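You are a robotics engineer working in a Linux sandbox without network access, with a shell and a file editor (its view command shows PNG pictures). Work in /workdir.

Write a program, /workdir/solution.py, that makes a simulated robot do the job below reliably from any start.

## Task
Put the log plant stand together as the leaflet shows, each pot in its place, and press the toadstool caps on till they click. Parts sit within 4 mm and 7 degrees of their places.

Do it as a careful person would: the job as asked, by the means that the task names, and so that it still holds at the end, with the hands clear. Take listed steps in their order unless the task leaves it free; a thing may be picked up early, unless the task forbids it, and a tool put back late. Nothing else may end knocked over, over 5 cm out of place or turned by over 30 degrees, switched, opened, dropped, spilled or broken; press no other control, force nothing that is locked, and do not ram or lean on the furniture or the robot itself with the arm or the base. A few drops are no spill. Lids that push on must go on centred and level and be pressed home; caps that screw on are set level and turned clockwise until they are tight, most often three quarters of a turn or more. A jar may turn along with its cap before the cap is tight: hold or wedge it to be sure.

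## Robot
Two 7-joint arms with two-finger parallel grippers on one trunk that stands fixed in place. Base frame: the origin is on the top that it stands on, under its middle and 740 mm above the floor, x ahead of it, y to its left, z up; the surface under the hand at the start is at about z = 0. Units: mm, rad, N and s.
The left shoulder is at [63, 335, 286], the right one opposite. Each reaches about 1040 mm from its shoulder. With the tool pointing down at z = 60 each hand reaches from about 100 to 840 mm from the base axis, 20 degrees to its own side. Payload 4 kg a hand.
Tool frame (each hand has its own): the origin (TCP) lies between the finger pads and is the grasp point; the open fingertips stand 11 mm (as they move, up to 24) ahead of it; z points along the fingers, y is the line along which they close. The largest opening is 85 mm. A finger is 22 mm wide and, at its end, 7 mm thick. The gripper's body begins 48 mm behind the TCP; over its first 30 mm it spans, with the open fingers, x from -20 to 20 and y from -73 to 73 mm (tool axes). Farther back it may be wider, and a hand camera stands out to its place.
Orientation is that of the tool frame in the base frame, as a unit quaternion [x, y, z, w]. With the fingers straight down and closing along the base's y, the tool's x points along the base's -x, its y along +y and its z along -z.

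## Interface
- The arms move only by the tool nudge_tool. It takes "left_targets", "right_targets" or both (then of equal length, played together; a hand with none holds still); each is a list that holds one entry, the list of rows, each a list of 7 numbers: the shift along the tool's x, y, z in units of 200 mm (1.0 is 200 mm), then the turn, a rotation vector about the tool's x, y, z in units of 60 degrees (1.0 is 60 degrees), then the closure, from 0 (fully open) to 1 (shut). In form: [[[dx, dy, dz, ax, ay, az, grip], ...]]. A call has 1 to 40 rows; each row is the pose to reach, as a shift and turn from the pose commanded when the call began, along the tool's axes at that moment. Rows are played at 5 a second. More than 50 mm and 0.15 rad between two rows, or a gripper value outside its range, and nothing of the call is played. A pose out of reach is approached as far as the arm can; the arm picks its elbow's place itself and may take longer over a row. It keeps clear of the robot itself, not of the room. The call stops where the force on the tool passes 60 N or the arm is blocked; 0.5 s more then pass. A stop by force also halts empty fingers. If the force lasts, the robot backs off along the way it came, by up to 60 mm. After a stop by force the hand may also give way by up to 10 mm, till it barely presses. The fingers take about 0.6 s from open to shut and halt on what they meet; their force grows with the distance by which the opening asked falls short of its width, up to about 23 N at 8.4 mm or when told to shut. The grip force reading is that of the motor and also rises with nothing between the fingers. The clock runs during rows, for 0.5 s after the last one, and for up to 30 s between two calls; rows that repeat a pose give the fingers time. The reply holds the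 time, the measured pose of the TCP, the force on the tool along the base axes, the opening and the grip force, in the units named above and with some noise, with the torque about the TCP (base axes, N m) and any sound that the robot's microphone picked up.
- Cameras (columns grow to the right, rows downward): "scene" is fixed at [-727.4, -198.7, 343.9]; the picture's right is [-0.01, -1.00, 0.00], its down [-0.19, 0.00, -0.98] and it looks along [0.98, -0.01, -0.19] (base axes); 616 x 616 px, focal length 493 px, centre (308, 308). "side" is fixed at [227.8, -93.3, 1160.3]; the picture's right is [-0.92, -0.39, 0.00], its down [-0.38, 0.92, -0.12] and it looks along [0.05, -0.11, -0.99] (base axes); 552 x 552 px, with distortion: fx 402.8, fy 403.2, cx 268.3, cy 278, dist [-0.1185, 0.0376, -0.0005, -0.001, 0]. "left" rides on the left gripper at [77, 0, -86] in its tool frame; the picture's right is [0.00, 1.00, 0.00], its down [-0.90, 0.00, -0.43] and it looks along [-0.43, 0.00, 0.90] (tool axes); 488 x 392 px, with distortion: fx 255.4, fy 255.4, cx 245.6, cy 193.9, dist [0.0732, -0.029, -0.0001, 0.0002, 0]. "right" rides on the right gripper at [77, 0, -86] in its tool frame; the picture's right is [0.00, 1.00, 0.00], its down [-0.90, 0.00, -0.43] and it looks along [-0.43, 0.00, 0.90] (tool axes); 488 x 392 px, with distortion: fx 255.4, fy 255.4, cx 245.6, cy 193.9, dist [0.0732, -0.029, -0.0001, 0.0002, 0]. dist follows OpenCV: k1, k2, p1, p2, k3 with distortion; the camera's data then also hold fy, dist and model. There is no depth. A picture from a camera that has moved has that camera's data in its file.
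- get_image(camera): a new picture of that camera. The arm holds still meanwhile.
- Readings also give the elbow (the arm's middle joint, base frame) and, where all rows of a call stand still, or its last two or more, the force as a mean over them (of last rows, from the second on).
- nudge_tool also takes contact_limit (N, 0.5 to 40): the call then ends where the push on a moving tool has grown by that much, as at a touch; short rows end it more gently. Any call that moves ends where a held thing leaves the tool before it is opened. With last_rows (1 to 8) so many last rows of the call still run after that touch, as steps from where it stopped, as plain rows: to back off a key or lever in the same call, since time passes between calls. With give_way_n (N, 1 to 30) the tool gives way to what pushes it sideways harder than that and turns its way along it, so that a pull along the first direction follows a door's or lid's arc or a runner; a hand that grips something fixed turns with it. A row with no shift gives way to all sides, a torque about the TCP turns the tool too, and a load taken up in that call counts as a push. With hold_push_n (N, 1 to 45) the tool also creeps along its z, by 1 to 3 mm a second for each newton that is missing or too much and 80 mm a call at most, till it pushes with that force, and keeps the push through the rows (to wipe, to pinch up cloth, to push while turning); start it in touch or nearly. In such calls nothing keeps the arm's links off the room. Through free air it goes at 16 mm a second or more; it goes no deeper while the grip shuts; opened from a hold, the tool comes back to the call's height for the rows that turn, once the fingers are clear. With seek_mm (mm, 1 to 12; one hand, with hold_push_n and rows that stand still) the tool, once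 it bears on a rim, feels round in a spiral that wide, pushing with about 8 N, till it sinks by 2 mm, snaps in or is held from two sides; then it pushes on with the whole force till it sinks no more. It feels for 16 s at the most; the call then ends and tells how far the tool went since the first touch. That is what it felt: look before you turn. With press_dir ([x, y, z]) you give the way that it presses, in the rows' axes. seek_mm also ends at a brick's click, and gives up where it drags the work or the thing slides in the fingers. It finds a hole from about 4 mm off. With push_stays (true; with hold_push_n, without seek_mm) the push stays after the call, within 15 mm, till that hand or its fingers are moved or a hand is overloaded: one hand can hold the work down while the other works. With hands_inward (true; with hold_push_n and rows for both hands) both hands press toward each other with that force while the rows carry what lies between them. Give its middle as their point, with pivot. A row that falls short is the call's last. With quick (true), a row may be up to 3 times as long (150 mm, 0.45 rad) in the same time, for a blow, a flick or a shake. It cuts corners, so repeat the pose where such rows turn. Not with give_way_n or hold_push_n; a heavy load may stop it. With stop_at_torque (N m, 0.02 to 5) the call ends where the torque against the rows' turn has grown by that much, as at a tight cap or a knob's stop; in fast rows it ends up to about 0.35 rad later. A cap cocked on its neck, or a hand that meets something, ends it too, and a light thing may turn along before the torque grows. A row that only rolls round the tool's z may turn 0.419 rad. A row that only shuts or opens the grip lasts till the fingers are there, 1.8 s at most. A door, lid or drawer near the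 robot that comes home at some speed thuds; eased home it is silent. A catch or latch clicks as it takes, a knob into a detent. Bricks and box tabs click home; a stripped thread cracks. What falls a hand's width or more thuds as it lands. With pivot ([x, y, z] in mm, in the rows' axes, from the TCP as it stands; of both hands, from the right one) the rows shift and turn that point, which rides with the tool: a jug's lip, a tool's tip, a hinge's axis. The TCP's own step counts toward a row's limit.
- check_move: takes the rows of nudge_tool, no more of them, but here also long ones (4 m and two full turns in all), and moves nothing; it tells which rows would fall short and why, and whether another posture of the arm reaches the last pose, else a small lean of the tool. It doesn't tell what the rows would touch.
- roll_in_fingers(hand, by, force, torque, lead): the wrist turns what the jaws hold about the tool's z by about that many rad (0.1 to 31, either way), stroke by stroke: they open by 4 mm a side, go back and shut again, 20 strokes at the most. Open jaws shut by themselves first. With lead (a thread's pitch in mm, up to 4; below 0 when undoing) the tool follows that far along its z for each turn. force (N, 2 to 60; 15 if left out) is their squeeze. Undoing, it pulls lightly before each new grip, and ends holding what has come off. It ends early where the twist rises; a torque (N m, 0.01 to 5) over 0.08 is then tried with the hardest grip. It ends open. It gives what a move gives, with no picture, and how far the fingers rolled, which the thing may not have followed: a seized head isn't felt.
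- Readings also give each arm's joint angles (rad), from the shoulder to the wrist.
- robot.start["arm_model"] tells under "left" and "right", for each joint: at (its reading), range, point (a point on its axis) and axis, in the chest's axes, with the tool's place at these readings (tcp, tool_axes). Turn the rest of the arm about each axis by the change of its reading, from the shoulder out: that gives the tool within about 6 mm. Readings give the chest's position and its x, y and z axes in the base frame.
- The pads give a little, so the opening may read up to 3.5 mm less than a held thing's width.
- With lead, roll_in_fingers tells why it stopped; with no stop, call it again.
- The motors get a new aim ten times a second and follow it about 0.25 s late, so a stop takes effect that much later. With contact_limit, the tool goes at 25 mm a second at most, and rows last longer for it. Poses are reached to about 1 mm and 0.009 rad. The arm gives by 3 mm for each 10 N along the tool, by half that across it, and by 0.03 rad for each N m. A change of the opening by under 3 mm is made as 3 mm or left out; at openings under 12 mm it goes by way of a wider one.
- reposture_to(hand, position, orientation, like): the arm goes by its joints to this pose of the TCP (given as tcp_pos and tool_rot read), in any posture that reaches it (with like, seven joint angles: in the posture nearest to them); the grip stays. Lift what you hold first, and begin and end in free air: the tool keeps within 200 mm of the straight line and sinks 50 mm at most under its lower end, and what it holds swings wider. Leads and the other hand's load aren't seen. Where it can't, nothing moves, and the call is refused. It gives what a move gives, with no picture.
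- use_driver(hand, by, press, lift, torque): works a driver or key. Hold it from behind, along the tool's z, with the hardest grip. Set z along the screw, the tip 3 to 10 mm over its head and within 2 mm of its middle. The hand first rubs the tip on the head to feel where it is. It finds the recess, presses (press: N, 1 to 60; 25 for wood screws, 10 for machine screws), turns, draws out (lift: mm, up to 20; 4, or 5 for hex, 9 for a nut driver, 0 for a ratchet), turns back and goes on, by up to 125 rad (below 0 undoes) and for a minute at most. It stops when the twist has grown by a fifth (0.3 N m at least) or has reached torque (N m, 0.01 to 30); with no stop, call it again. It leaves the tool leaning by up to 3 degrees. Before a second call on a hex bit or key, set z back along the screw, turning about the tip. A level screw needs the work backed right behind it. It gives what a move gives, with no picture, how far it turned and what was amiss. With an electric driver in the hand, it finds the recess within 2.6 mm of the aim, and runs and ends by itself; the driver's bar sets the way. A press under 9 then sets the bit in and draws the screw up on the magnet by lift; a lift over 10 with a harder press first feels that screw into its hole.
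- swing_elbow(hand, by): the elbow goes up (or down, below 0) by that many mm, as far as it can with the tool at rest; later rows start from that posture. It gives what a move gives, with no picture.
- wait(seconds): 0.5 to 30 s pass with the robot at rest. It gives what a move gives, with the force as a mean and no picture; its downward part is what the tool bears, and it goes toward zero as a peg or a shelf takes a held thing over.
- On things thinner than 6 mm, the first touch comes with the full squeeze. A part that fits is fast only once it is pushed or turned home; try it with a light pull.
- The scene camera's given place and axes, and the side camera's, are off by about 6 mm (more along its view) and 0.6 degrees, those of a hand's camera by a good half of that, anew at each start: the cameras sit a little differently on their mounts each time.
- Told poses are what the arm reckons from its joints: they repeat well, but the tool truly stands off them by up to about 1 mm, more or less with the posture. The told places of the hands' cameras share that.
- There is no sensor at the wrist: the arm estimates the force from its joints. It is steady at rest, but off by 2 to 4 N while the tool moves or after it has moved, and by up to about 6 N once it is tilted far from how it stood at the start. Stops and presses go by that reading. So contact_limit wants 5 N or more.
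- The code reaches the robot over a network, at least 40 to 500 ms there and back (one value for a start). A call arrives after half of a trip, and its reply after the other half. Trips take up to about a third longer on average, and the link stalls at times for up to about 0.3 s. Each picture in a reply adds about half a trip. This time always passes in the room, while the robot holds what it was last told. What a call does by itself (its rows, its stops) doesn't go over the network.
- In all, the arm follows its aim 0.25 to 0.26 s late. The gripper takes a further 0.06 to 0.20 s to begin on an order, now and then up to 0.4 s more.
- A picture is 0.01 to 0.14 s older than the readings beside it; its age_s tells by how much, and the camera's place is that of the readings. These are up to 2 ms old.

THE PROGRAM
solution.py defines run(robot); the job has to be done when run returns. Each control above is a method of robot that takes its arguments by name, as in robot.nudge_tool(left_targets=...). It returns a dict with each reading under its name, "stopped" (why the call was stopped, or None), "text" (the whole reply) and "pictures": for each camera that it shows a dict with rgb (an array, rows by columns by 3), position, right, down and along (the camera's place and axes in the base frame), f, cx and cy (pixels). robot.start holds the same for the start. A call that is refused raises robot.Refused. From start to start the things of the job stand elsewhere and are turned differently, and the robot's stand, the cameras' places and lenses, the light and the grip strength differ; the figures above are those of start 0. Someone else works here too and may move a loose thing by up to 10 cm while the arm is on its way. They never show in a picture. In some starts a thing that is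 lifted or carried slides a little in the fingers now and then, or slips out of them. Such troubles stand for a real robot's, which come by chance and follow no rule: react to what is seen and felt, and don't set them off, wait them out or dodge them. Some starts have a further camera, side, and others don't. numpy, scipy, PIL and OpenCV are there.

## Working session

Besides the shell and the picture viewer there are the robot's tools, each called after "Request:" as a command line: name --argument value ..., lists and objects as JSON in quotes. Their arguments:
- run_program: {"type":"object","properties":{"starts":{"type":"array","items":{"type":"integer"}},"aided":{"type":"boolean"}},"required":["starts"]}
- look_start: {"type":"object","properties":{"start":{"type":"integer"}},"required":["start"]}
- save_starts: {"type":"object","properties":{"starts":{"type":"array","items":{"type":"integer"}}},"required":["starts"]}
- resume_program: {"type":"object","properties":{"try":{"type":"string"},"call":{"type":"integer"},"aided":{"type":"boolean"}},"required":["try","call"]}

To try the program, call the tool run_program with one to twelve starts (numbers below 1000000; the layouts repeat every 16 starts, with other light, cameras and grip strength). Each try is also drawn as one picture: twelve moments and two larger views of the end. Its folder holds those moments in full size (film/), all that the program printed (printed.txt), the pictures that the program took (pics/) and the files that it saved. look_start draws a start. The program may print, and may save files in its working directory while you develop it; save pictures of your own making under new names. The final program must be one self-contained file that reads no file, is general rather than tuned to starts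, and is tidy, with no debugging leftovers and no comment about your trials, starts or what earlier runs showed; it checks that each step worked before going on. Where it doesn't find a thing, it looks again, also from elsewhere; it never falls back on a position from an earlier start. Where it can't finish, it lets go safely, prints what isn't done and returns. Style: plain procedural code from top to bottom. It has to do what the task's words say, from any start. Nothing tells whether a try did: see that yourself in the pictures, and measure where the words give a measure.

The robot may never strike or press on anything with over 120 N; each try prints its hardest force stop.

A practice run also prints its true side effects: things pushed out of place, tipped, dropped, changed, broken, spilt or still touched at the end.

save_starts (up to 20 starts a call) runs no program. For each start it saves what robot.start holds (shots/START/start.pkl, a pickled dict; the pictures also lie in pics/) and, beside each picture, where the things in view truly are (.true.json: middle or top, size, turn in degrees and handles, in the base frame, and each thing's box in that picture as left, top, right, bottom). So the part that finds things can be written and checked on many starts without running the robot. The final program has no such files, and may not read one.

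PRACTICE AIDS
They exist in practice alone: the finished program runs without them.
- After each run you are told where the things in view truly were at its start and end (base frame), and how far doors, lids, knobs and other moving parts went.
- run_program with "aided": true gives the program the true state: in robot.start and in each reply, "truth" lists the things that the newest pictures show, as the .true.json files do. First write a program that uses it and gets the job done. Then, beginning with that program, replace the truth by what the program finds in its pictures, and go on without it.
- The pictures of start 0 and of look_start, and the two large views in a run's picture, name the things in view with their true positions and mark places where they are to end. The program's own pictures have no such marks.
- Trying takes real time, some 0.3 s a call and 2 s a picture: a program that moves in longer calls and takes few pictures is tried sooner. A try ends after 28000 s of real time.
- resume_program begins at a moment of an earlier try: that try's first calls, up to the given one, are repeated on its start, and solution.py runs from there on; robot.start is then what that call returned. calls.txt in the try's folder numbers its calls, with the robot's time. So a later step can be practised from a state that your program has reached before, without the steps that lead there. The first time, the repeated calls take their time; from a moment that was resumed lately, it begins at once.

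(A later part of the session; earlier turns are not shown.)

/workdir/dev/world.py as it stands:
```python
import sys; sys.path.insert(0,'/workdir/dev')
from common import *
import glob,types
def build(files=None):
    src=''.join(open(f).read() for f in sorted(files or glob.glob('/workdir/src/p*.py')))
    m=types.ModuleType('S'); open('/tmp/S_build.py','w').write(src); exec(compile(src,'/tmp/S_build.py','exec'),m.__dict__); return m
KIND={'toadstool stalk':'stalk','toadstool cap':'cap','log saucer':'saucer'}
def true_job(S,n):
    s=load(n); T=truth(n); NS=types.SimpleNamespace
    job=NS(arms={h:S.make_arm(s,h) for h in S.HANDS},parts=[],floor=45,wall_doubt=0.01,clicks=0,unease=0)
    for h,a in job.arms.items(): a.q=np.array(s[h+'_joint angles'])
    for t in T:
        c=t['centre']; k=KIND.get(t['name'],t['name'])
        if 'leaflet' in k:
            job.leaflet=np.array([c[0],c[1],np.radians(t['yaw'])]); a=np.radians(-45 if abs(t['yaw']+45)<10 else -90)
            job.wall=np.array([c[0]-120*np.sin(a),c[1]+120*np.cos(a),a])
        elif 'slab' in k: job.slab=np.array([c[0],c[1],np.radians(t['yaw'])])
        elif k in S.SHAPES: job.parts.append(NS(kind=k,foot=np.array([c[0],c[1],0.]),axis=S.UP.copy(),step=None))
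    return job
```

```bash
cd /workdir; grep -n "^>> \(fetch\|seat\|set_down\|take_stock\|press\)\|Setback" runs/015_start47/printed.txt | head -50; sed -n 1,330p runs/015_start47/printed.txt | grep -v "repos" | cut -c1-200 | head -150
```

```text
312:>> fetch 0 ('stalk', 'left', 27) pic 50
334:>> seat 0 left pic 54
359:>> fetch 1 ('stalk', 'right', 27) pic 59
384:>> seat 1 right pic 63
407:>> fetch 2 ('cap', 'left', 63) pic 67
430:>> seat 2 left pic 71
457:>> press pic 76
473:>> fetch 3 ('cap', 'right', 63) pic 77
494:>> seat 3 left pic 81
516:>> press pic 85
534:>> fetch 4 ('short log', 'short', 27) pic 86
558:>> seat 4 right pic 90
581:>> fetch 6 ('tall log', 'tall', 27) pic 94
603:>> seat 6 left pic 98
625:>> fetch 7 ('saucer', 'short', 67) pic 102
644:>> seat 7 right pic 106
652:Setback: the right hand did not get where it was sent
656:>> take_stock pic 107
685:>> seat 7 right pic 110
697:Setback: the right hand did not get where it was sent
701:>> take_stock pic 111
722:>> seat 7 right pic 114
730:Setback: the right hand did not get where it was sent
734:>> take_stock pic 115
755:>> seat 7 right pic 118
777:Setback: the saucer did not go onto its seat
781:>> take_stock pic 122
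804:>> set_down pic 125
815:>> fetch 7 ('saucer', 'short', 67) pic 127
833:>> seat 7 right pic 131
840:Setback: the right hand did not get where it was sent
844:>> take_stock pic 132
864:>> seat 7 right pic 135
871:Setback: the right hand did not get where it was sent
875:>> take_stock pic 136
894:>> seat 7 right pic 139
902:Setback: the right hand did not get where it was sent
906:>> take_stock pic 140
927:>> seat 7 right pic 143
946:Setback: the saucer did not go onto its seat
950:>> take_stock pic 147
972:>> set_down pic 150
983:>> fetch 7 ('saucer', 'short', 67) pic 152
1001:>> seat 7 right pic 156
1010:Setback: the right hand did not get where it was sent
1014:>> take_stock pic 157
1038:>> seat 7 right pic 160
1047:Setback: the right hand did not get where it was sent
1051:>> take_stock pic 161
1072:>> seat 7 right pic 164
>> get_bearings pic 0
>> find_leaflet pic 0
  search_flat [475.6  -13.64  -0.77] 0.6 cpu 3.3
>> survey pic 3
  search_flat [474.29 -10.99  -0.78] 0.52 cpu 1.6
  search_flat [559.06  73.95  -0.78] 1.84 cpu 0.8
  search_flat [ 241.13 -239.28    0.67] 294.17 cpu 0.4
>> look_round pic 11
>> look_round pic 14
  slab [ 248.79 -239.24    0.66] err [ 0.8  0.8 -0.3] n [144  95  89  72 116 114 144 144 144 144 144 144 144 132] sh [0.88 0.82 0.82 1.   0.96 0.84 0.38 0.7  0.92 0.99 0.97 0.97 0.99 0.99] cpu 0.6 
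    strains [0.3 0.6 0.3 0.6 0.5 0.4 0.7 0.4 0.6 0.5 0.5 0.5 0.3 0.7] mounts [[3.0, 2.7, -4.7, 0.0, 1.0, -1.0], [0.9, -2.8, -2.7, 0.9, -1.4, 0.6]]
  candidates 14 cpu 3.3 
      tall log mid [210. -18.  59.] tilt 0 e1.48 c0.73 s2.7 err [-0.3  0.4 -0.5] tilt 0 
      cap mid [309. -59.  10.] tilt 0 e1.48 c0.61 s3.0 err [ 0.6  0.4 -0. ] tilt 0 
      saucer mid [ 258. -479.   11.] tilt 0 e1.17 c0.88 s2.5 err [ 0.3 -0.4 -0. ] tilt 0 
      cap mid [ 101. -159.   10.] tilt 0 e1.36 c0.63 s3.0 err [-0.1  0.5 -0. ] tilt 0 
      saucer mid [ 514. -414.   11.] tilt 0 e1.09 c0.84 s3.0 err [-0.2  1.1 -0. ] tilt 0 
      saucer mid [ 622. -259.   11.] tilt 0 e1.10 c0.82 s2.7 err [ 0.7  0.8 -0. ] tilt 0 
      medium log mid [210. -17.  42.] tilt 0 e1.16 c0.59 s2.4 err [ 125.6 -138.4   -0. ] tilt 0 
      stalk mid [ -21. -144.   22.] tilt 0 e0.71 c0.77 s3.0 err [ 0.3  0.1 -0. ] tilt 0 
      stalk mid [ -21. -144.   22.] tilt 0 e0.71 c0.77 s3.0 err [ 0.2  0.1 -0. ] tilt 0 
      stalk mid [ -21. -144.   22.] tilt 0 e0.70 c0.77 s3.0 err [-0.   0.3 -0. ] tilt 0 
      short log mid [ 83. 121.  25.] tilt 0 e0.71 c0.73 s2.6 err [-126.5  -11.9   -0.5] tilt 0 
      orange pot mid [ 583. -474.   25.] tilt 0 e1.02 c0.40 s3.0 err [-0.   0.9 -0. ] tilt 0 
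      medium log mid [208. -15.  42.] tilt 0 e0.86 c0.51 s2.9 err [ 124.4 -135.8   -0. ] tilt 0 
      medium log mid [ 83. 121.  42.] tilt 0 e1.00 c0.36 s3.0 err [-0.6 -0.1 -0. ] tilt 0 
      stalk mid [122.  44.  22.] tilt 0 e0.60 c0.71 s3.0 err [ 1.  -0.3 -0. ] tilt 0 
      stalk mid [122.  43.  22.] tilt 0 e0.60 c0.70 s3.0 err [ 1.1 -0.5 -0. ] tilt 0 
      stalk mid [122.  44.  22.] tilt 0 e0.58 c0.71 s3.0 err [ 0.9  0.1 -0. ] tilt 0
  candidates fallen 14 cpu 6.9 
      medium log mid [ 200. -309.   68.] tilt 10 e0.22 c0.87 s3.0 err [ 116.5 -430.2   26.3] tilt 0 
      medium log mid [-422.  -42.   42.] tilt 0 e0.17 c0.84 s0.6 err [-506.2 -163.2   -0. ] tilt 0 
      medium log mid [ 271. -282.   69.] tilt 14 e0.15 c0.69 s3.0 err [ 187.2 -402.8   27.5] tilt 0 
      medium log mid [ 261. -230.   69.] tilt 0 e0.16 c0.63 s3.0 err [ 176.6 -351.5   27. ] tilt 0 
      medium log mid [ -94. -355.   17.] tilt 89 e0.30 c0.25 s3.0 err [-177.9 -475.5  -25.1] tilt 0
  FOUND cpu 13.7 missing ['medium log'] visited [] hunches [[200.0, -309.0, 68.0], [-94.0, -355.0, 17.0], [261.0, -230.0, 69.0]]
>> look_round pic 17
  candidates fallen 17 cpu 7.5 
      medium log mid [-373.  -76.   18.] tilt 93 e0.47 c0.56 s2.0 err [-457.1 -197.1  -24. ] tilt 0 
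      medium log mid [-347. -104.   17.] tilt 91 e0.49 c0.47 s1.7 err [-430.8 -224.7  -24.7] tilt 0 
      medium log mid [ 270. -281.   68.] tilt 12 e0.16 c0.76 s3.0 err [ 186.4 -401.7   25.8] tilt 0 
      medium log mid [ 260. -242.   69.] tilt 0 e0.18 c0.56 s3.0 err [ 176.1 -362.7   27. ] tilt 0 
      medium log mid [-439.  -26.   42.] tilt 0 e0.22 c0.49 s1.0 err [-523.1 -146.6   -0. ] tilt 0 
      medium log mid [-396.  -53.   19.] tilt 97 e0.40 c0.28 s2.0 err [-480.3 -173.6  -23.4] tilt 0
  candidates 17 cpu 0.5
  FOUND cpu 8.0 missing ['medium log'] visited [[ 200. -309.   68.]] hunches [[-347.0, -104.0, 17.0], [-373.0, -76.0, 18.0], [-396.0, -53.0, 19.0]]
>> look_round pic 20
  candidates fallen 20 cpu 8.7 
      medium log mid [ 197. -307.   67.] tilt 10 e0.22 c0.83 s3.0 err [ 112.9 -428.3   24.7] tilt 0 
      medium log mid [ 260. -242.   69.] tilt 0 e0.18 c0.56 s3.0 err [ 176.2 -362.8   27. ] tilt 0
    best moved [ 0.1  0.  -0.1] medium log mid [ 197. -307.   67.] tilt 10 e0.22 c0.84 s3.0 err [ 113.  -428.3   24.6] tilt 0
  candidates 20 cpu 0.6
  FOUND cpu 11.7 missing ['medium log'] visited [[-347. -104.   17.]] hunches [[260.0, -242.0, 69.0]]
>> look_round pic 23
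  candidates fallen 23 cpu 8.6 
      medium log mid [ 260. -242.   69.] tilt 0 e0.18 c0.56 s3.0 err [ 176.1 -362.8   27. ] tilt 0
  candidates 23 cpu 0.6
  FOUND cpu 9.3 missing ['medium log'] visited [[432. -54.  15.]] hunches [[260.0, -242.0, 69.0]]
>> look_round pic 26
  candidates fallen 26 cpu 10.1 
      medium log mid [ 268. -279.   68.] tilt 10 e0.18 c0.79 s3.0 err [ 184.4 -400.2   26. ] tilt 0 
      medium log mid [-442.  -13.   18.] tilt 92 e0.32 c0.32 s3.0 err [-526.3 -133.9  -24.3] tilt 0
    best moved [-0.7 -0.  -0.1] medium log mid [ 268. -279.   68.] tilt 12 e0.08 c0.92 s3.0 err [ 183.7 -400.2   25.8] tilt 0
  candidates 26 cpu 0.7
  FOUND cpu 13.1 missing ['medium log'] visited [[ 260. -242.   69.]] hunches [[-442.0, -13.0, 18.0]]
>> look_round pic 29
  candidates fallen 29 cpu 9.8 
      medium log mid [ 194. -305.   68.] tilt 10 e0.26 c0.65 s3.0 err [ 109.6 -426.2   25.9] tilt 0 
      medium log mid [ 253. -241.   69.] tilt 0 e0.17 c0.54 s3.0 err [ 169.3 -362.    27. ] tilt 0 
      medium log mid [-395.  -87.   17.] tilt 91 e0.20 c0.42 s3.0 err [-478.6 -207.8  -24.5] tilt 0
    best moved [-4.7  2.6 -0.2] medium log mid [ 189. -303.   68.] tilt 10 e0.35 c0.65 s3.0 err [ 104.8 -423.6   25.7] tilt 0
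  candidates 29 cpu 0.7
  FOUND cpu 14.7 missing ['medium log'] visited [[-442.  -13.   18.]] hunches [[-395.0, -87.0, 17.0]]
>> look_round pic 32
  candidates fallen 32 cpu 10.2 
      medium log mid [ 201. -310.   66.] tilt 10 e0.27 c0.71 s3.0 err [ 117.4 -430.8   23.7] tilt 0 
      medium log mid [-409.  -72.   18.] tilt 91 e0.26 c0.55 s2.9 err [-493.5 -192.5  -24.3] tilt 0
    best moved [-0.   0.1 -0. ] medium log mid [ 201. -310.   66.] tilt 10 e0.27 c0.72 s3.0 err [ 117.4 -430.7   23.7] tilt 0
  candidates 32 cpu 0.7
  FOUND cpu 13.0 missing ['medium log'] visited [[347.  31.  15.]] hunches [[-409.0, -72.0, 18.0]]
>> look_round pic 35
  candidates fallen 35 cpu 10.2 
      medium log mid [ 197. -307.   67.] tilt 10 e0.22 c0.83 s3.0 err [ 113.  -428.3   25.1] tilt 0 
      medium log mid [ 268. -279.   67.] tilt 10 e0.17 c0.79 s3.0 err [ 184.4 -400.1   25.2] tilt 0 
      medium log mid [-399.  -82.   17.] tilt 91 e0.20 c0.61 s3.0 err [-482.8 -203.2  -24.6] tilt 0 
      medium log mid [ 244. -255.   69.] tilt 0 e0.18 c0.54 s3.0 err [ 160.3 -375.8   27. ] tilt 0 
      medium log mid [-360. -114.   17.] tilt 90 e0.21 c0.45 s3.0 err [-444.2 -235.4  -24.6] tilt 0 
      medium log mid [-376.  -99.   17.] tilt 90 e0.17 c0.38 s3.0 err [-460.3 -219.5  -24.6] tilt 0 
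      medium log mid [-479.   -1.   18.] tilt 90 e0.25 c0.29 s2.8 err [-562.9 -122.1  -24.5] tilt 0 
      medium log mid [-416.  -65.   18.] tilt 91 e0.19 c0.33 s2.9 err [-500.3 -185.8  -24.4] tilt 0
    best moved [ 0.2 -0.2 -0. ] medium log mid [ 197. -307.   67.] tilt 10 e0.22 c0.84 s3.0 err [ 113.2 -428.5   25. ] tilt 0
    best moved [-0.1 -0.3  0.2] medium log mid [ 268. -279.   67.] tilt 12 e0.02 c0.93 s3.0 err [ 184.3 -400.4   25.4] tilt 0
    best moved [-0.3 -0.3  0.1] medium log mid [-399.  -82.   17.] tilt 92 e0.19 c0.61 s3.0 err [-483.1 -203.5  -24.5] tilt 0
    best moved [ 0.1 -0.1 -0.2] medium log mid [-360. -114.   17.] tilt 90 e0.21 c0.45 s3.0 err [-444.1 -235.4  -24.8] tilt 0
    best moved [-0.  -0.2 -0.2] medium log mid [-376.  -99.   17.] tilt 90 e0.17 c0.38 s3.0 err [-460.3 -219.7  -24.8] tilt 0
    best moved [-7.1 -6.3 -1.6] medium log mid [-486.   -7.   16.] tilt 91 e0.20 c0.45 s2.9 err [-570.  -128.4  -26.1] tilt 0
    best moved [-0.2 -0.  -0. ] medium log mid [-416.  -65.   18.] tilt 91 e0.19 c0.33 s2.9 err [-500.5 -185.8  -24.5] tilt 0
  candidates 35 cpu 0.7
  FOUND cpu 29.4 missing ['medium log'] visited [[-409.  -72.   18.]] hunches []
>> look_round pic 38
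  candidates fallen 38 cpu 11.1 
      medium log mid [ 199. -308.   68.] tilt 10 e0.25 c0.67 s3.0 err [ 115.1 -429.1   25.7] tilt 0 
      medium log mid [-399.  -82.   18.] tilt 90 e0.21 c0.61 s3.0 err [-483.1 -202.9  -24.4] tilt 0 
      medium log mid [ 246. -254.   69.] tilt 0 e0.19 c0.54 s3.0 err [ 162.4 -374.9   27. ] tilt 0 
      medium log mid [ 320. -229.   69.] tilt 13 e0.16 c0.51 s3.0 err [ 235.9 -349.6   27.4] tilt 0 
      medium log mid [-376.  -99.   17.] tilt 91 e0.17 c0.37 s3.0 err [-460.2 -219.6  -24.7] tilt 0 
      medium log mid [-481.    1.   17.] tilt 90 e0.23 c0.31 s2.8 err [-565.4 -119.6  -24.8] tilt 0 
      medium log mid [-414.  -67.   18.] tilt 90 e0.20 c0.33 s2.9 err [-498.4 -187.6  -24.3] tilt 0 
      medium log mid [-450.  -32.   17.] tilt 94 e0.29 c0.19 s3.0 err [-533.7 -152.7  -24.6] tilt 0
    best moved [-1.2  0.6  0.2] medium log mid [ 198. -308.   68.] tilt 10 e0.27 c0.70 s3.0 err [ 113.9 -428.5   25.9] tilt 0
    best moved [-0.3 -0.1  0.2] medium log mid [-399.  -82.   18.] tilt 90 e0.21 c0.61 s3.0 err [-483.4 -203.   -24.3] tilt 0
    best moved [-0.1 -0.1 -0.1] medium log mid [-376.  -99.   17.] tilt 90 e0.17 c0.38 s3.0 err [-460.3 -219.7  -24.8] tilt 0
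    best moved [ 0.1 -0.1 -0.2] medium log mid [-481.    1.   17.] tilt 91 e0.25 c0.32 s2.8 err [-565.3 -119.7  -25. ] tilt 0
    best moved [ 0.1 -0.1 -0.2] medium log mid [-414.  -67.   17.] tilt 90 e0.19 c0.34 s2.9 err [-498.3 -187.7  -24.5] tilt 0
    best moved [-6.  -7.8 -2.2] medium log mid [-456.  -39.   15.] tilt 88 e0.27 c0.36 s3.0 err [-539.7 -160.4  -26.8] tilt 0
  candidates 38 cpu 0.7
  FOUND cpu 28.3 missing ['medium log'] visited [[ 517. -138.   15.]] hunches [[320.0, -229.0, 69.0]]
>> look_round pic 41
  candidates fallen 41 cpu 11.5 
      medium log mid [ 202. -310.   67.] tilt 9 e0.25 c0.78 s3.0 err [ 117.7 -430.6   24.8] tilt 0 
      medium log mid [ 268. -279.   67.] tilt 10 e0.17 c0.79 s3.0 err [ 184.5 -400.2   25.2] tilt 0 
      medium log mid [-399.  -82.   18.] tilt 91 e0.20 c0.61 s3.0 err [-482.8 -203.2  -24.4] tilt 0 
      medium log mid [ 256. -237.   69.] tilt 0 e0.18 c0.55 s3.0 err [ 171.6 -357.7   27. ] tilt 0 
      medium log mid [ 239. -256.   69.] tilt 0 e0.17 c0.56 s3.0 err [ 154.7 -376.6   27. ] tilt 0 
      medium log mid [-360. -114.   17.] tilt 90 e0.22 c0.44 s3.0 err [-444.1 -235.4  -24.8] tilt 0 
      medium log mid [-376.  -99.   17.] tilt 91 e0.17 c0.37 s3.0 err [-460.2 -219.6  -24.8] tilt 0 
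      medium log mid [-479.   -1.   18.] tilt 90 e0.25 c0.29 s2.8 err [-562.9 -122.1  -24.3] tilt 0
    best moved [-3.1  1.4  0.1] medium log mid [ 199. -308.   67.] tilt 9 e0.28 c0.77 s3.0 err [ 114.6 -429.2   24.9] tilt 0
    best moved [-0.6  0.  -0.1] medium log mid [ 268. -279.   67.] tilt 12 e0.08 c0.92 s3.0 err [ 183.8 -400.2   25.1] tilt 0
    best moved [-0.4 -0.3  0.1] medium log mid [-399.  -82.   18.] tilt 91 e0.20 c0.61 s3.0 err [-483.2 -203.5  -24.2] tilt 0
    best moved [-0.1  0.1 -0.3] medium log mid [-360. -114.   17.] tilt 89 e0.22 c0.45 s3.0 err [-444.2 -235.2  -25.2] tilt 0
    best moved [-0.2 -0.  -0.2] medium log mid [-376.  -99.   17.] tilt 90 e0.17 c0.38 s3.0 err [-460.3 -219.6  -25. ] tilt 0
    best moved [-8.2 -5.1 -0.6] medium log mid [-487.   -6.   17.] tilt 87 e0.19 c0.48 s2.8 err [-571.1 -127.2  -24.9] tilt 0
    best moved [ 0.1 -0.2 -0.3] medium log mid [-414.  -67.   17.] tilt 90 e0.19 c0.34 s2.9 err [-498.3 -187.7  -24.8] tilt 0
    best moved [-5.6 -8.  -2.6] medium log mid [-456.  -40.   15.] tilt 89 e0.27 c0.36 s3.0 err [-539.7 -160.5  -27.1] tilt 0
  candidates 41 cpu 0.7
  FOUND cpu 35.5 missing ['medium log'] visited [[432.   3.  15.]] hunches []
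>> look_round pic 44
>> look_round pic 47
  slab [ 248.7  -239.45    0.66] err [ 0.7  0.6 -0.4] n [144  95  89  72 116 114 142 144 144 144 144 144 144 132  89  93  90  96  95 127] sh [0.86 0.79 0.83 1.   0.97 0.83 0.37 0.71 0.92 0.99 0.97 0.9
    strains [0.3 0.6 0.2 0.8 0.4 0.3 0.6 0.5 0.9 0.8 0.3 0.6 0.5 0.6 0.3 0.8 0.7 0.7 0.5 1.3] mounts [[3.3, 2.6, -4.5, -0.1, 0.6, -0.3], [0.9, -3.2, -2.7, 0.6, -1.3, 0.9]]
>> fetch 0 ('stalk', 'left', 27) pic 50
  way 0 None cpu 0.0
  way 0 None cpu 0.0
  way 0 None cpu 0.0
  way 0 None cpu 0.0
  plan_grips 146 cpu 0.9
    221 nudge l 665.4 [351.2, 85.4, 380.2] F [1.1, 0.4, 0.4] gap 34.7 0.1    
  way 146 ('left', 'tilt', -15, 'cost', 4.0, 'lift', 90) cpu 0.2
    best moved [0.7 0.6 0. ] stalk mid [ -20. -143.   22.] tilt 0 e0.81 c0.67 s1.0 err [ 1.   0.7 -0. ] tilt 0
```

```bash
cd /workdir; cat src/p3a_view.py src/p3b_model.py src/p3d_parts.py
```

```text
# ---------------------------------------------------------------- pictures

def make_view(picture):
    view = SimpleNamespace(
        rgb=picture["rgb"], told_eye=np.array(picture["position"], float),
        told_axes=np.column_stack([picture["right"], picture["down"], picture["along"]]),
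        focal=np.array([picture["f"], picture.get("fy") or picture["f"]]), centre=np.array([picture["cx"], picture["cy"]]),
        dist=np.zeros(5) if picture.get("dist") is None else np.array(picture["dist"]))
    return remount(view, np.zeros(6))


def look(job, camera):
    view = make_view(listen(job, job.robot.get_image(camera=camera))["pictures"][camera])
    view.hand = camera if camera in HANDS else None
    if view.hand:
        arm = job.arms[camera]
        view.told_eye = arm.position + arm.rot @ CAMERA_AT
        develop(remount(view, arm.mount), arm.white)
    mask_robot(job, view)
    return view


def remount(view, mount):
    """Corrects the camera's told place by a shift and a turn along its own axes."""
    view.eye = view.told_eye + view.told_axes @ mount[:3]
    view.axes = view.told_axes @ Rotation.from_rotvec(mount[3:]).as_matrix()
    return view


def project(view, points):
    """The pixels that show these points; points behind the camera land outside the picture."""
    seen = (points - view.eye) @ view.axes
    depth = np.maximum(seen[..., 2], np.hypot(seen[..., 0], seen[..., 1]) / 1.5 + 1e-6)
    x, y = seen[..., 0] / depth, seen[..., 1] / depth
    k1, k2, p1, p2, k3 = view.dist
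    r2 = x * x + y * y
    gain = 1 + r2 * (k1 + r2 * (k2 + r2 * k3))
    return np.stack([x * gain + 2 * p1 * x * y + p2 * (r2 + 2 * x * x),
                     y * gain + 2 * p2 * x * y + p1 * (r2 + 2 * y * y)], -1) * view.focal + view.centre


def pick(image, pixels):
    """The image's values between its pixels; zero outside of it."""
    flat = pixels.reshape(-1, 2).astype(np.float32)
    padded = np.vstack([flat, np.zeros((-len(flat) % 256 or 256, 2), np.float32)]).reshape(-1, 256, 2)
    values = cv2.remap(image, padded, None, cv2.INTER_LINEAR)
    return values.reshape(-1, *image.shape[2:])[:len(flat)].reshape(pixels.shape[:-1] + image.shape[2:])


def blurred(image, width):
    return cv2.GaussianBlur(np.float32(image), (0, 0), width)


def table_colour(views):
    """The colour that the table top has in this camera: the commonest light, nearly grey one."""
    rgb = np.vstack([blurred(view.rgb, 1.5)[::4, ::4].reshape(-1, 3) for view in views])
    chroma = chroma_of(rgb) / (rgb.mean(1, keepdims=True) + 8)
    light = (rgb.mean(1) > 0.6 * np.percentile(rgb.mean(1), 90)) & (np.abs(chroma - [0.05, 0.1]).max(1) < 0.17)
    middle = np.median(chroma[light], 0)
    return np.median(rgb[light & (np.abs(chroma - middle).max(1) < 0.06)], 0)


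def chroma_of(rgb):
    return np.stack([rgb[..., 0] - rgb[..., 1], (rgb[..., 0] + rgb[..., 1]) / 2 - rgb[..., 2]], -1)


def develop(view, white):
    """Adds maps to a view: how well each pixel fits each colour, its edges, and its woody warmth."""
    rgb = blurred(view.rgb, 0.8) / np.float32(white)
    light, chroma = rgb.mean(-1) + 0.06, chroma_of(rgb)
    red, yellow = np.moveaxis(chroma / light[..., None], -1, 0)
    level = np.log(light)
    bleaching = 0.085 * np.clip(level, -0.7, 0.5)
    view.colours = np.empty((len(COLOURS), *light.shape), np.uint8)
    for i, (name, (hue, least, most, darkest, brightest)) in enumerate(COLOURS.items()):
        c, s = np.float32(np.cos(np.radians(hue))), np.float32(np.sin(np.radians(hue)))
        along, across = red * c + yellow * s + (most < 0.2) * bleaching, yellow * c - red * s
        nearest = np.clip(along, least, most)
        spread = 0.012 + 0.005 / light + (0.25 if name in ("leaf", "moss", "soil") else 0.08) * np.abs(nearest)
        off = (np.hypot(along - nearest, across) / spread) ** 2 + ((level - np.clip(level, darkest, brightest)) / 0.4) ** 2
        view.colours[i] = (120 if name == "white" else 200) * np.exp(-off / 2) + 0.5
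    layers = np.dstack([light, 2.5 * chroma])
    local = blurred(light, 3)[..., None] * 8
    gx, gy = cv2.Sobel(layers, -1, 1, 0) / local, cv2.Sobel(layers, -1, 0, 1) / local
    tensor = np.dstack([(gx * gx).sum(-1), (gx * gy).sum(-1), (gy * gy).sum(-1)])
    view.edges = tensor / (blurred(np.sqrt(tensor[..., 0] + tensor[..., 2]), 4)[..., None] + 0.03) ** 2
    view.warmth = rgb[..., 0] - rgb[..., 2]
    return view


def vote(fits):
    """Values of a colour map as votes for that colour, from -1 to 1."""
    return np.float32(fits) / 100 - 1


def blot(view, mask, points):
    """Clears the mask where the body that these points span shows."""
    if ((points - view.eye) @ view.axes[:, 2]).max() > 5:
        cv2.fillConvexPoly(mask, cv2.convexHull(np.int32(np.round(project(view, points)))), 0)


def blot_balls(view, mask, centres, radii):
    for centre, radius in zip(centres, radii):
        span = np.linalg.norm(centre - view.eye)
        sight = (centre - view.eye) / span
        if span > radius + 5 and sight @ view.axes[:, 2] > 0.62 - radius / span:
            blot(view, mask, centre + circle(sight, radius * span / np.sqrt(span ** 2 - radius ** 2), 12))


def hull_of(part, margin=0.0):
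    shape = SHAPES[part.kind]
    rim = part.foot + circle(part.axis, shape["radius"] + margin, 14)
    return np.vstack([rim, rim + shape["height"] * part.axis])


def mask_robot(job, view):
    """Notes which pixels are free of the arms, of what they hold and of the mast."""
    view.free = np.ones(view.rgb.shape[:2], np.float32)
    for arm in job.arms.values():
        balls = hand_balls(arm.gap, arm.held)
        centres, radii = link_balls(forward(arm, arm.q)[2])
        blot_balls(view, view.free, centres[0], radii - 4)
        blot_balls(view, view.free, arm.shoulder * [1, 1, 0] + np.arange(30, 290, 40)[:, None] * UP, [50] * 7)
        blot_balls(view, view.free, arm.position + balls[:, :3] @ arm.rot.T, balls[:, 3] + 3)
    blot(view, view.free, np.vstack([50 * ring(14), 50 * ring(14) + 72 * UP]))
    blot(view, view.free, np.array([(x, y, z) for x in (-120, 72) for y in (-28, 28) for z in (72, 95.0)]))
    rise = np.arange(0, 760, 20)[:, None]
    blot_balls(view, view.free, [-5, 0, 95] + rise * [-0.25, 0, 1], [22] * len(rise))


def mask_of(job, view, behind=None):
    """The pixels that are free of the robot, the leaflet and the known parts; or only of those in front of a part."""
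    mask = view.free.copy()
    face = [(x, y, z) for x in np.linspace(-218, 218, 9) for y, z in ((-106, 0), (-28, 136), (52, 272), (100, 0))]
    if behind is None:
        blot(view, mask, on_table(job.leaflet, np.array(face)[:, :2], np.array(face)[:, 2]))
    for part in job.parts:
        if behind is None or np.linalg.norm(middle_of(part) - view.eye) < np.linalg.norm(middle_of(behind) - view.eye) - 1:
            blot(view, mask, hull_of(part, 1.0))
    return mask


# ---------------------------------------------------------------- how the parts look

def make_model(profile):
    """Points on a part's faces and rims, its profile's slopes, and a mask of its inside by radius and height."""
    corners = np.array([(0, 0)] + [corner[:2] for corner in profile], float)
    runs = np.diff(corners, axis=0)
    normals = unit(runs[:, ::-1] * [1, -1])
    faces, rims, slopes = [], [], []
    for i, (_, _, colour) in enumerate(profile):
        length = np.linalg.norm(runs[i])
        count = int(np.ceil(length / 2.5))
        crisp = colour not in ("soil", "leaf")
        for r, z in corners[i] + runs[i] * (np.arange(count)[:, None] + 0.5) / count:
            out = ring(max(3, int(r * 1.8)), len(faces))
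            area = 2 * np.pi * r * length / count / len(out)
            patches = [(*(r * o + z * UP), *(normals[i, 0] * o + normals[i, 1] * UP), area, list(COLOURS).index(colour)) for o in out]
            faces += patches * (6 if colour == "hole" and r < 0.7 * runs[i, 0] else 1)
            slopes += [(r, z, *normals[i])] * crisp
        r, z = corners[i + 1]
        if r > 0 and crisp:
            sharp = normals[i] @ normals[i + 1] < 0.8 or colour != profile[i + 1][2]
            rims += [(*(r * o + z * UP), *np.cross(UP, o), *(normals[i, 0] * o + normals[i, 1] * UP),
                      *(normals[i + 1, 0] * o + normals[i + 1, 1] * UP), sharp) for o in ring(int(r * 2.5))]
    solid = cv2.fillPoly(np.zeros((500, 130), np.uint8), [np.int32(corners * 4)], 1)
    solid = cv2.erode(solid, np.ones((5, 5), np.uint8)) * (np.arange(500) > 2)[:, None]
    faces = np.random.default_rng(0).permutation(np.array(faces))
    return SimpleNamespace(faces=faces, rims=np.array(rims), slopes=np.array(slopes), solid=np.float32(solid))


def ring(count, phase=0.0):
    angles = phase + np.arange(count) * 2 * np.pi / count
    return np.column_stack([np.cos(angles), np.sin(angles), 0 * angles])


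def frames_of(axes):
    """Rotations whose third columns are these axes."""
    first = unit(np.cross(axes, np.where(np.abs(axes[..., 2:]) > 0.7, [0.0, 1.0, 0.0], UP)))
    return np.stack([first, np.cross(axes, first), axes], -1)


def in_sight(model, points, eye):
    """Which of these points of a part the part itself doesn't hide from the eye; all in the part's frame."""
    way = points[:, None] + unit(eye - points)[:, None] * np.geomspace(1.5, 60, 14)[:, None]
    return pick(model.solid, 4 * np.stack([np.hypot(way[..., 0], way[..., 1]), way[..., 2]], -1)).max(1) < 0.5


def outlines(model, eye):
    """Points on the edges that a part shows to the eye, and the way that each edge runs; in the part's frame."""
    r, z, out, up = model.slopes.T
    cosine = (out * r - up * (eye[2] - z)) / (out * np.hypot(*eye[:2]) + 1e-9)
    below, above = (np.sum(model.rims[:, k:k + 3] * (eye - model.rims[:, :3]), 1) > 0 for k in (6, 9))
    edges = [model.rims[(below != above) | (below & (model.rims[:, 12] > 0)), :6]]
    for sign in (1, -1):
        angle = np.arctan2(eye[1], eye[0]) + sign * np.arccos(np.clip(cosine, -1, 1))
        points = np.column_stack([r * np.cos(angle), r * np.sin(angle), z])
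        normals = np.column_stack([out * np.cos(angle), out * np.sin(angle), up])
        edges.append(np.hstack([points, unit(np.cross(normals, eye - points))])[np.abs(cosine) < 1])
    edges = np.vstack(edges)
    edges = edges[in_sight(model, edges[:, :3], eye)]
    return edges[:, :3], edges[:, 3:]


def middle_of(part):
    return part.foot + part.axis * SHAPES[part.kind]["height"] / 2


def looks_of(job, part, view, mask):
    """The edges and patches of colour that the view should show of the part, and the share of it in sight."""
    model, frame = job.models[part.kind], frames_of(part.axis)
    eye = (view.eye - part.foot) @ frame
    points, runs = outlines(model, eye)
    points, runs = part.foot + points @ frame.T, runs @ frame.T
    pixels = project(view, points)
    clear = pick(mask, pixels) > 0.9
    runs = unit(project(view, points + runs) - pixels)[clear]
    faces = model.faces[:500]
    areas = faces[:, 6] * np.sum(faces[:, 3:6] * unit(eye - faces[:, :3]), 1)
    shown = np.flatnonzero(areas > 0)[:200]
    shown = shown[in_sight(model, faces[shown, :3], eye)]
    patches = part.foot + faces[shown, :3] @ frame.T
    weights = areas[shown] / areas[shown].sum() * (pick(mask, project(view, patches)) > 0.9)
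    return SimpleNamespace(view=view, points=np.vstack([points[clear], patches]), runs=runs, weights=weights,
                           colours=faces[shown, 7].astype(int), share=weights.sum(), edge_count=len(points))


def agreement(looks, middle, moves):
    """How well the picture's edges and colours agree with these looks, after each small shift and turn."""
    view, count = looks.view, len(looks.runs)
    points = looks.points + moves[:, None, :3] + np.cross(moves[:, None, 3:], looks.points - middle)
    pixels = project(view, points)
    xx, xy, yy = np.moveaxis(pick(view.edges, pixels[:, :count]), -1, 0)
    x, y = looks.runs.T
    along = np.maximum(xx * x * x + 2 * xy * x * y + yy * y * y, 0)
    edges = (np.sqrt(np.maximum(xx + yy - along, 0)) - np.sqrt(along)).sum(1) / looks.edge_count
    colours = sum(vote(pick(view.colours[c], pixels[:, count:][:, looks.colours == c])) @ looks.weights[looks.colours == c]
                  for c in np.unique(looks.colours))
    return edges, colours


def fit_part(job, part, views, masks, freedom, rounds=6):
    """The pose near the part's own that best fits the views; freedom's rows are its likely shifts and turns."""
    part = make_part(part.kind, part.foot, part.axis)
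    freedom = np.array(freedom, float)
    moved = np.zeros(len(freedom))
    for reach in list(np.geomspace(1.2, 0.15 / np.abs(freedom[:, :3]).max(), rounds)) + [0]:
        looks = [looks_of(job, part, view, mask) for view, mask in zip(views, masks)]
        looks = [one for one in looks if one.share > 0.25]
        part.seen = sum(one.share for one in looks)
        part.edges = part.colours = 0.0
        if not looks:
            break
        tries = job.random.normal(0, reach, (50 * len(freedom) + 20 if reach else 1, len(freedom)))
        tries[0] = 0
        middle = middle_of(part)
        edges, colours = np.sum([agreement(one, middle, tries @ freedom) for one in looks], 0) / part.seen
        best = np.argmax(edges + colours - 0.02 * np.sum((moved + tries) ** 2, 1))
        moved += tries[best]
        shift, turn = np.split(tries[best] @ freedom, 2)
        part.axis = Rotation.from_rotvec(turn).apply(part.axis)
        part.foot = middle + shift - part.axis * SHAPES[part.kind]["height"] / 2
        part.edges, part.colours = edges[best], colours[best]
    part.merit = part.edges + part.colours
    return part


def on_the_flat(spread):
    return spread * np.eye(6)[:2]


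# ---------------------------------------------------------------- finding the parts

def make_part(kind, foot, axis=UP, step=None):
    """A part; step is the number of the leaflet's step that it fills, or None while it is loose."""
    return SimpleNamespace(kind=kind, foot=foot, axis=axis, step=step, clicked=False, presses=0)


def foot_height(kind, axis):
    """How high the middle of a part's foot is above the surface on which the part rests with this axis."""
    radii, heights = np.array([corner[:2] for corner in SHAPES[kind]["profile"]]).T
    return np.max(radii * np.hypot(*axis[:2]) - heights * axis[2])


def rest_axes(kind, yaw=0.0):
    """The ways in which a part may come to rest."""
    tilts = np.radians(list(SHAPES[kind]["rests"]))
    return np.vstack([np.sin(tilt) * ring(16 if np.sin(tilt) > 0.1 else 1, yaw) + np.cos(tilt) * UP for tilt in tilts])


def sureness(fit):
    """A fit's merit as a share of what puts it beyond doubt."""
    rests = SHAPES[fit.kind]["rests"]
    return fit.merit / rests[min(rests, key=lambda tilt: abs(np.cos(np.radians(tilt)) - fit.axis[2]))]


def floor_at(job, points):
    """The points on the table, or on the slab, that lie under these."""
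    under = points * [1, 1, 0]
    return under + SLAB_TOP * (to_slab(job, under + UP) < 0)[..., None] * UP


def colour_votes(job, kind, views, masks, feet, axis):
    """How well the views' colours agree with a part that has its foot at each of these places."""
    faces, frame = job.models[kind].faces[:90], frames_of(axis)
    colours = faces[:, 7].astype(int)
    votes, seen = np.zeros(len(feet)), np.zeros(len(feet))
    for view, mask in zip(views, masks):
        which = np.flatnonzero(pick(mask, project(view, feet + axis * SHAPES[kind]["height"] / 2)) > 0)
        areas = np.maximum(unit(view.eye - feet[which]) @ frame @ faces[:, 3:6].T, 0) * faces[:, 6]
        pixels = project(view, feet[which, None] + faces[:, :3] @ frame.T)
        weights = areas / areas.sum(1, keepdims=True) * pick(mask, pixels)
        seen[which] += weights.sum(1)
        for c in np.unique(colours):
            votes[which] += np.sum(vote(pick(view.colours[c], pixels[:, colours == c])) * weights[:, colours == c], 1)
    return (votes - 0.3) / (seen + 0.3)


def likely_places(job, kind, views, masks, cells, axes):
    """Parts of this kind, at the places among these cells where the colours speak for one, the likeliest first."""
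    faces = job.models[kind].faces
    telling = faces[~np.isin(faces[:, 7], [list(COLOURS).index(name) for name in ("white", "hole", "soil")])]
    key = np.average(telling[:, 2], weights=telling[:, 6])
    hints = [np.dstack([vote(cv2.dilate(view.colours[np.unique(telling[:, 7]).astype(int)].max(0), np.ones((5, 5)))) * mask, mask])
             for view, mask in zip(views, masks)]
    floors = floor_at(job, cells)
    found, hinted = [], {}
    for axis in axes:
        height = round(foot_height(kind, axis) + key * axis[2], 1)
        if height not in hinted:
            hint, seen = sum(pick(image, project(view, floors + height * UP)) for view, image in zip(views, hints)).T
            hinted[height] = floors[hint > 0.4 - 0.3 * seen] + height * UP
        feet = hinted[height] - key * axis
        votes = colour_votes(job, kind, views, masks, feet, axis)
        found += [(votes[i], make_part(kind, feet[i], axis)) for i in np.argsort(-votes)[:600] if votes[i] > -0.35]
    places = []
    for _, part in sorted(found, key=lambda one: -one[0]):
        if all(np.linalg.norm(middle_of(part) - middle_of(other)) > 1.3 * SHAPES[kind]["radius"] for other in places):
            places.append(part)
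    return places


def resting_freedom(part, spread):
    """The shifts and turns that a part's pose may be off by while it rests on something."""
    if abs(part.axis[2]) > 0.99:
        return on_the_flat(spread)
    across = unit(np.cross(UP, part.axis))
    return np.vstack([on_the_flat(spread), [0, 0, 0.3 * spread, 0, 0, 0], [0, 0, 0, *(0.04 * spread * UP)], [0, 0, 0, *(0.02 * spread * across)]])


def refit(job, part, views, freedom):
    """Fits a part to the three nearest views that show it."""
    middle = middle_of(part)
    views = [view for view in views if pick(view.free, project(view, middle[None]))[0] > 0.9] or views[:1]
    views = sorted(views, key=lambda view: np.linalg.norm(view.eye - middle))[:6]
    masks = [mask_of(job, view, part) for view in views]
    best = np.argsort([pick(mask, project(view, middle[None]))[0] < 0.9 for view, mask in zip(views, masks)], kind="stable")[:3]
    return fit_part(job, part, [views[i] for i in best], [masks[i] for i in best], freedom)


def best_pose(job, part, views):
    """Fits a loose part as it is, and takes another way of resting, or leaning, where that is clearly better."""
    first = best = refit(job, part, views, resting_freedom(part, 4))
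    height, floor = SHAPES[part.kind]["height"], floor_at(job, middle_of(first))
    for axis in rest_axes(part.kind, np.arctan2(first.axis[1], first.axis[0])):
        if first.edges < 0.55 or abs(axis @ first.axis) > 0.9:
            other = make_part(part.kind, floor + foot_height(part.kind, axis) * UP - axis * [1, 1, 0] * height / 2, axis)
            other = refit(job, other, views, resting_freedom(other, 7))
            best = other if other.merit > max(best.merit, first.merit + 0.1) else best
    if best.seen > 1.5:
        leaning = refit(job, best, views, ANY_WAY * [1, 1, 1, 2, 2, 0])
        best = leaning if leaning.merit > best.merit + 0.2 and leaning.axis @ best.axis < 0.985 else best
    return best
```

```bash
cd /workdir/dev; cat rp.py v2.py; python v2.py 015_start47 "[3,4,5,6,7,8,9,10]" 4
```

```text
"""replay of logs written by dev/spy.py"""
import sys; sys.path.insert(0,'/workdir/dev')
from world import *
import time
NS=types.SimpleNamespace
np.set_printoptions(linewidth=220,suppress=True,precision=2)
def rlog(run):
    L=pickle.load(open(f'/workdir/runs/{run}/log.pkl','rb'))
    num=lambda f:int(f.split('/')[-1].split('_')[0])
    F=sorted([f for f in glob.glob(f'/workdir/runs/{run}/pics/*.png') if num(f)>0],key=num)[-len(L):]
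    for f,e in zip(F,L): e['file']=f; e['pic'].pop('rgb',None); e['run']=run
    return L
def rgb_of(e): return np.ascontiguousarray(cv2.imread(e['file'])[...,::-1])
def new_job(S,run):
    n=int(run.split('start')[1].split('_')[0])%16
    job=true_job(S,n); job.random=np.random.default_rng(0)
    if not hasattr(S,'_models'): S._models={k:S.make_model(v['profile']) for k,v in S.SHAPES.items()}
    job.models=S._models; return job
def restore(S,job,e):
    st=pickle.loads(e['state']); job.parts,job.slab,job.leaflet,job.wall=st['parts'],st['slab'],st['leaflet'],st['wall']
    for h,a in job.arms.items(): a.__dict__.update(st['arms'][h])
    S.take_readings(job,e['read'])
def view_at(S,job,e,like=None):
    restore(S,job,e)
    if like is not None:
        st=pickle.loads(like['state'])
        for h,a in job.arms.items(): a.mount,a.white=st['arms'][h]['mount'],st['arms'][h]['white']
    job.robot=NS(get_image=lambda camera:dict(text='',pictures={camera:dict(e['pic'],rgb=rgb_of(e))}))
    return S.look(job,e['cam'])
def draw(S,job,im,v,p,col=(0,255,255),Z=1):
    fr=S.frames_of(p.axis); pts,_=S.outlines(job.models[p.kind],(v.eye-p.foot)@fr)
    for q in (S.project(v,pts@fr.T+p.foot)+0.5)*Z-0.5:
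        if np.abs(q).max()<3000: cv2.circle(im,tuple(np.int32(q*16)),8*Z,col,-1,cv2.LINE_AA,4)
from rp import *
L=rlog(sys.argv[1]); ims=[]
for i in eval(sys.argv[2]):
    im=rgb_of(L[i]); cv2.putText(im,f"{i} {L[i]['cam']} {L[i]['tag']}",(5,18),0,0.6,(255,255,0),2); ims.append(im)
sheet(ims,int(sys.argv[3]) if len(sys.argv)>3 else 3,'/workdir/view/v.png')
```

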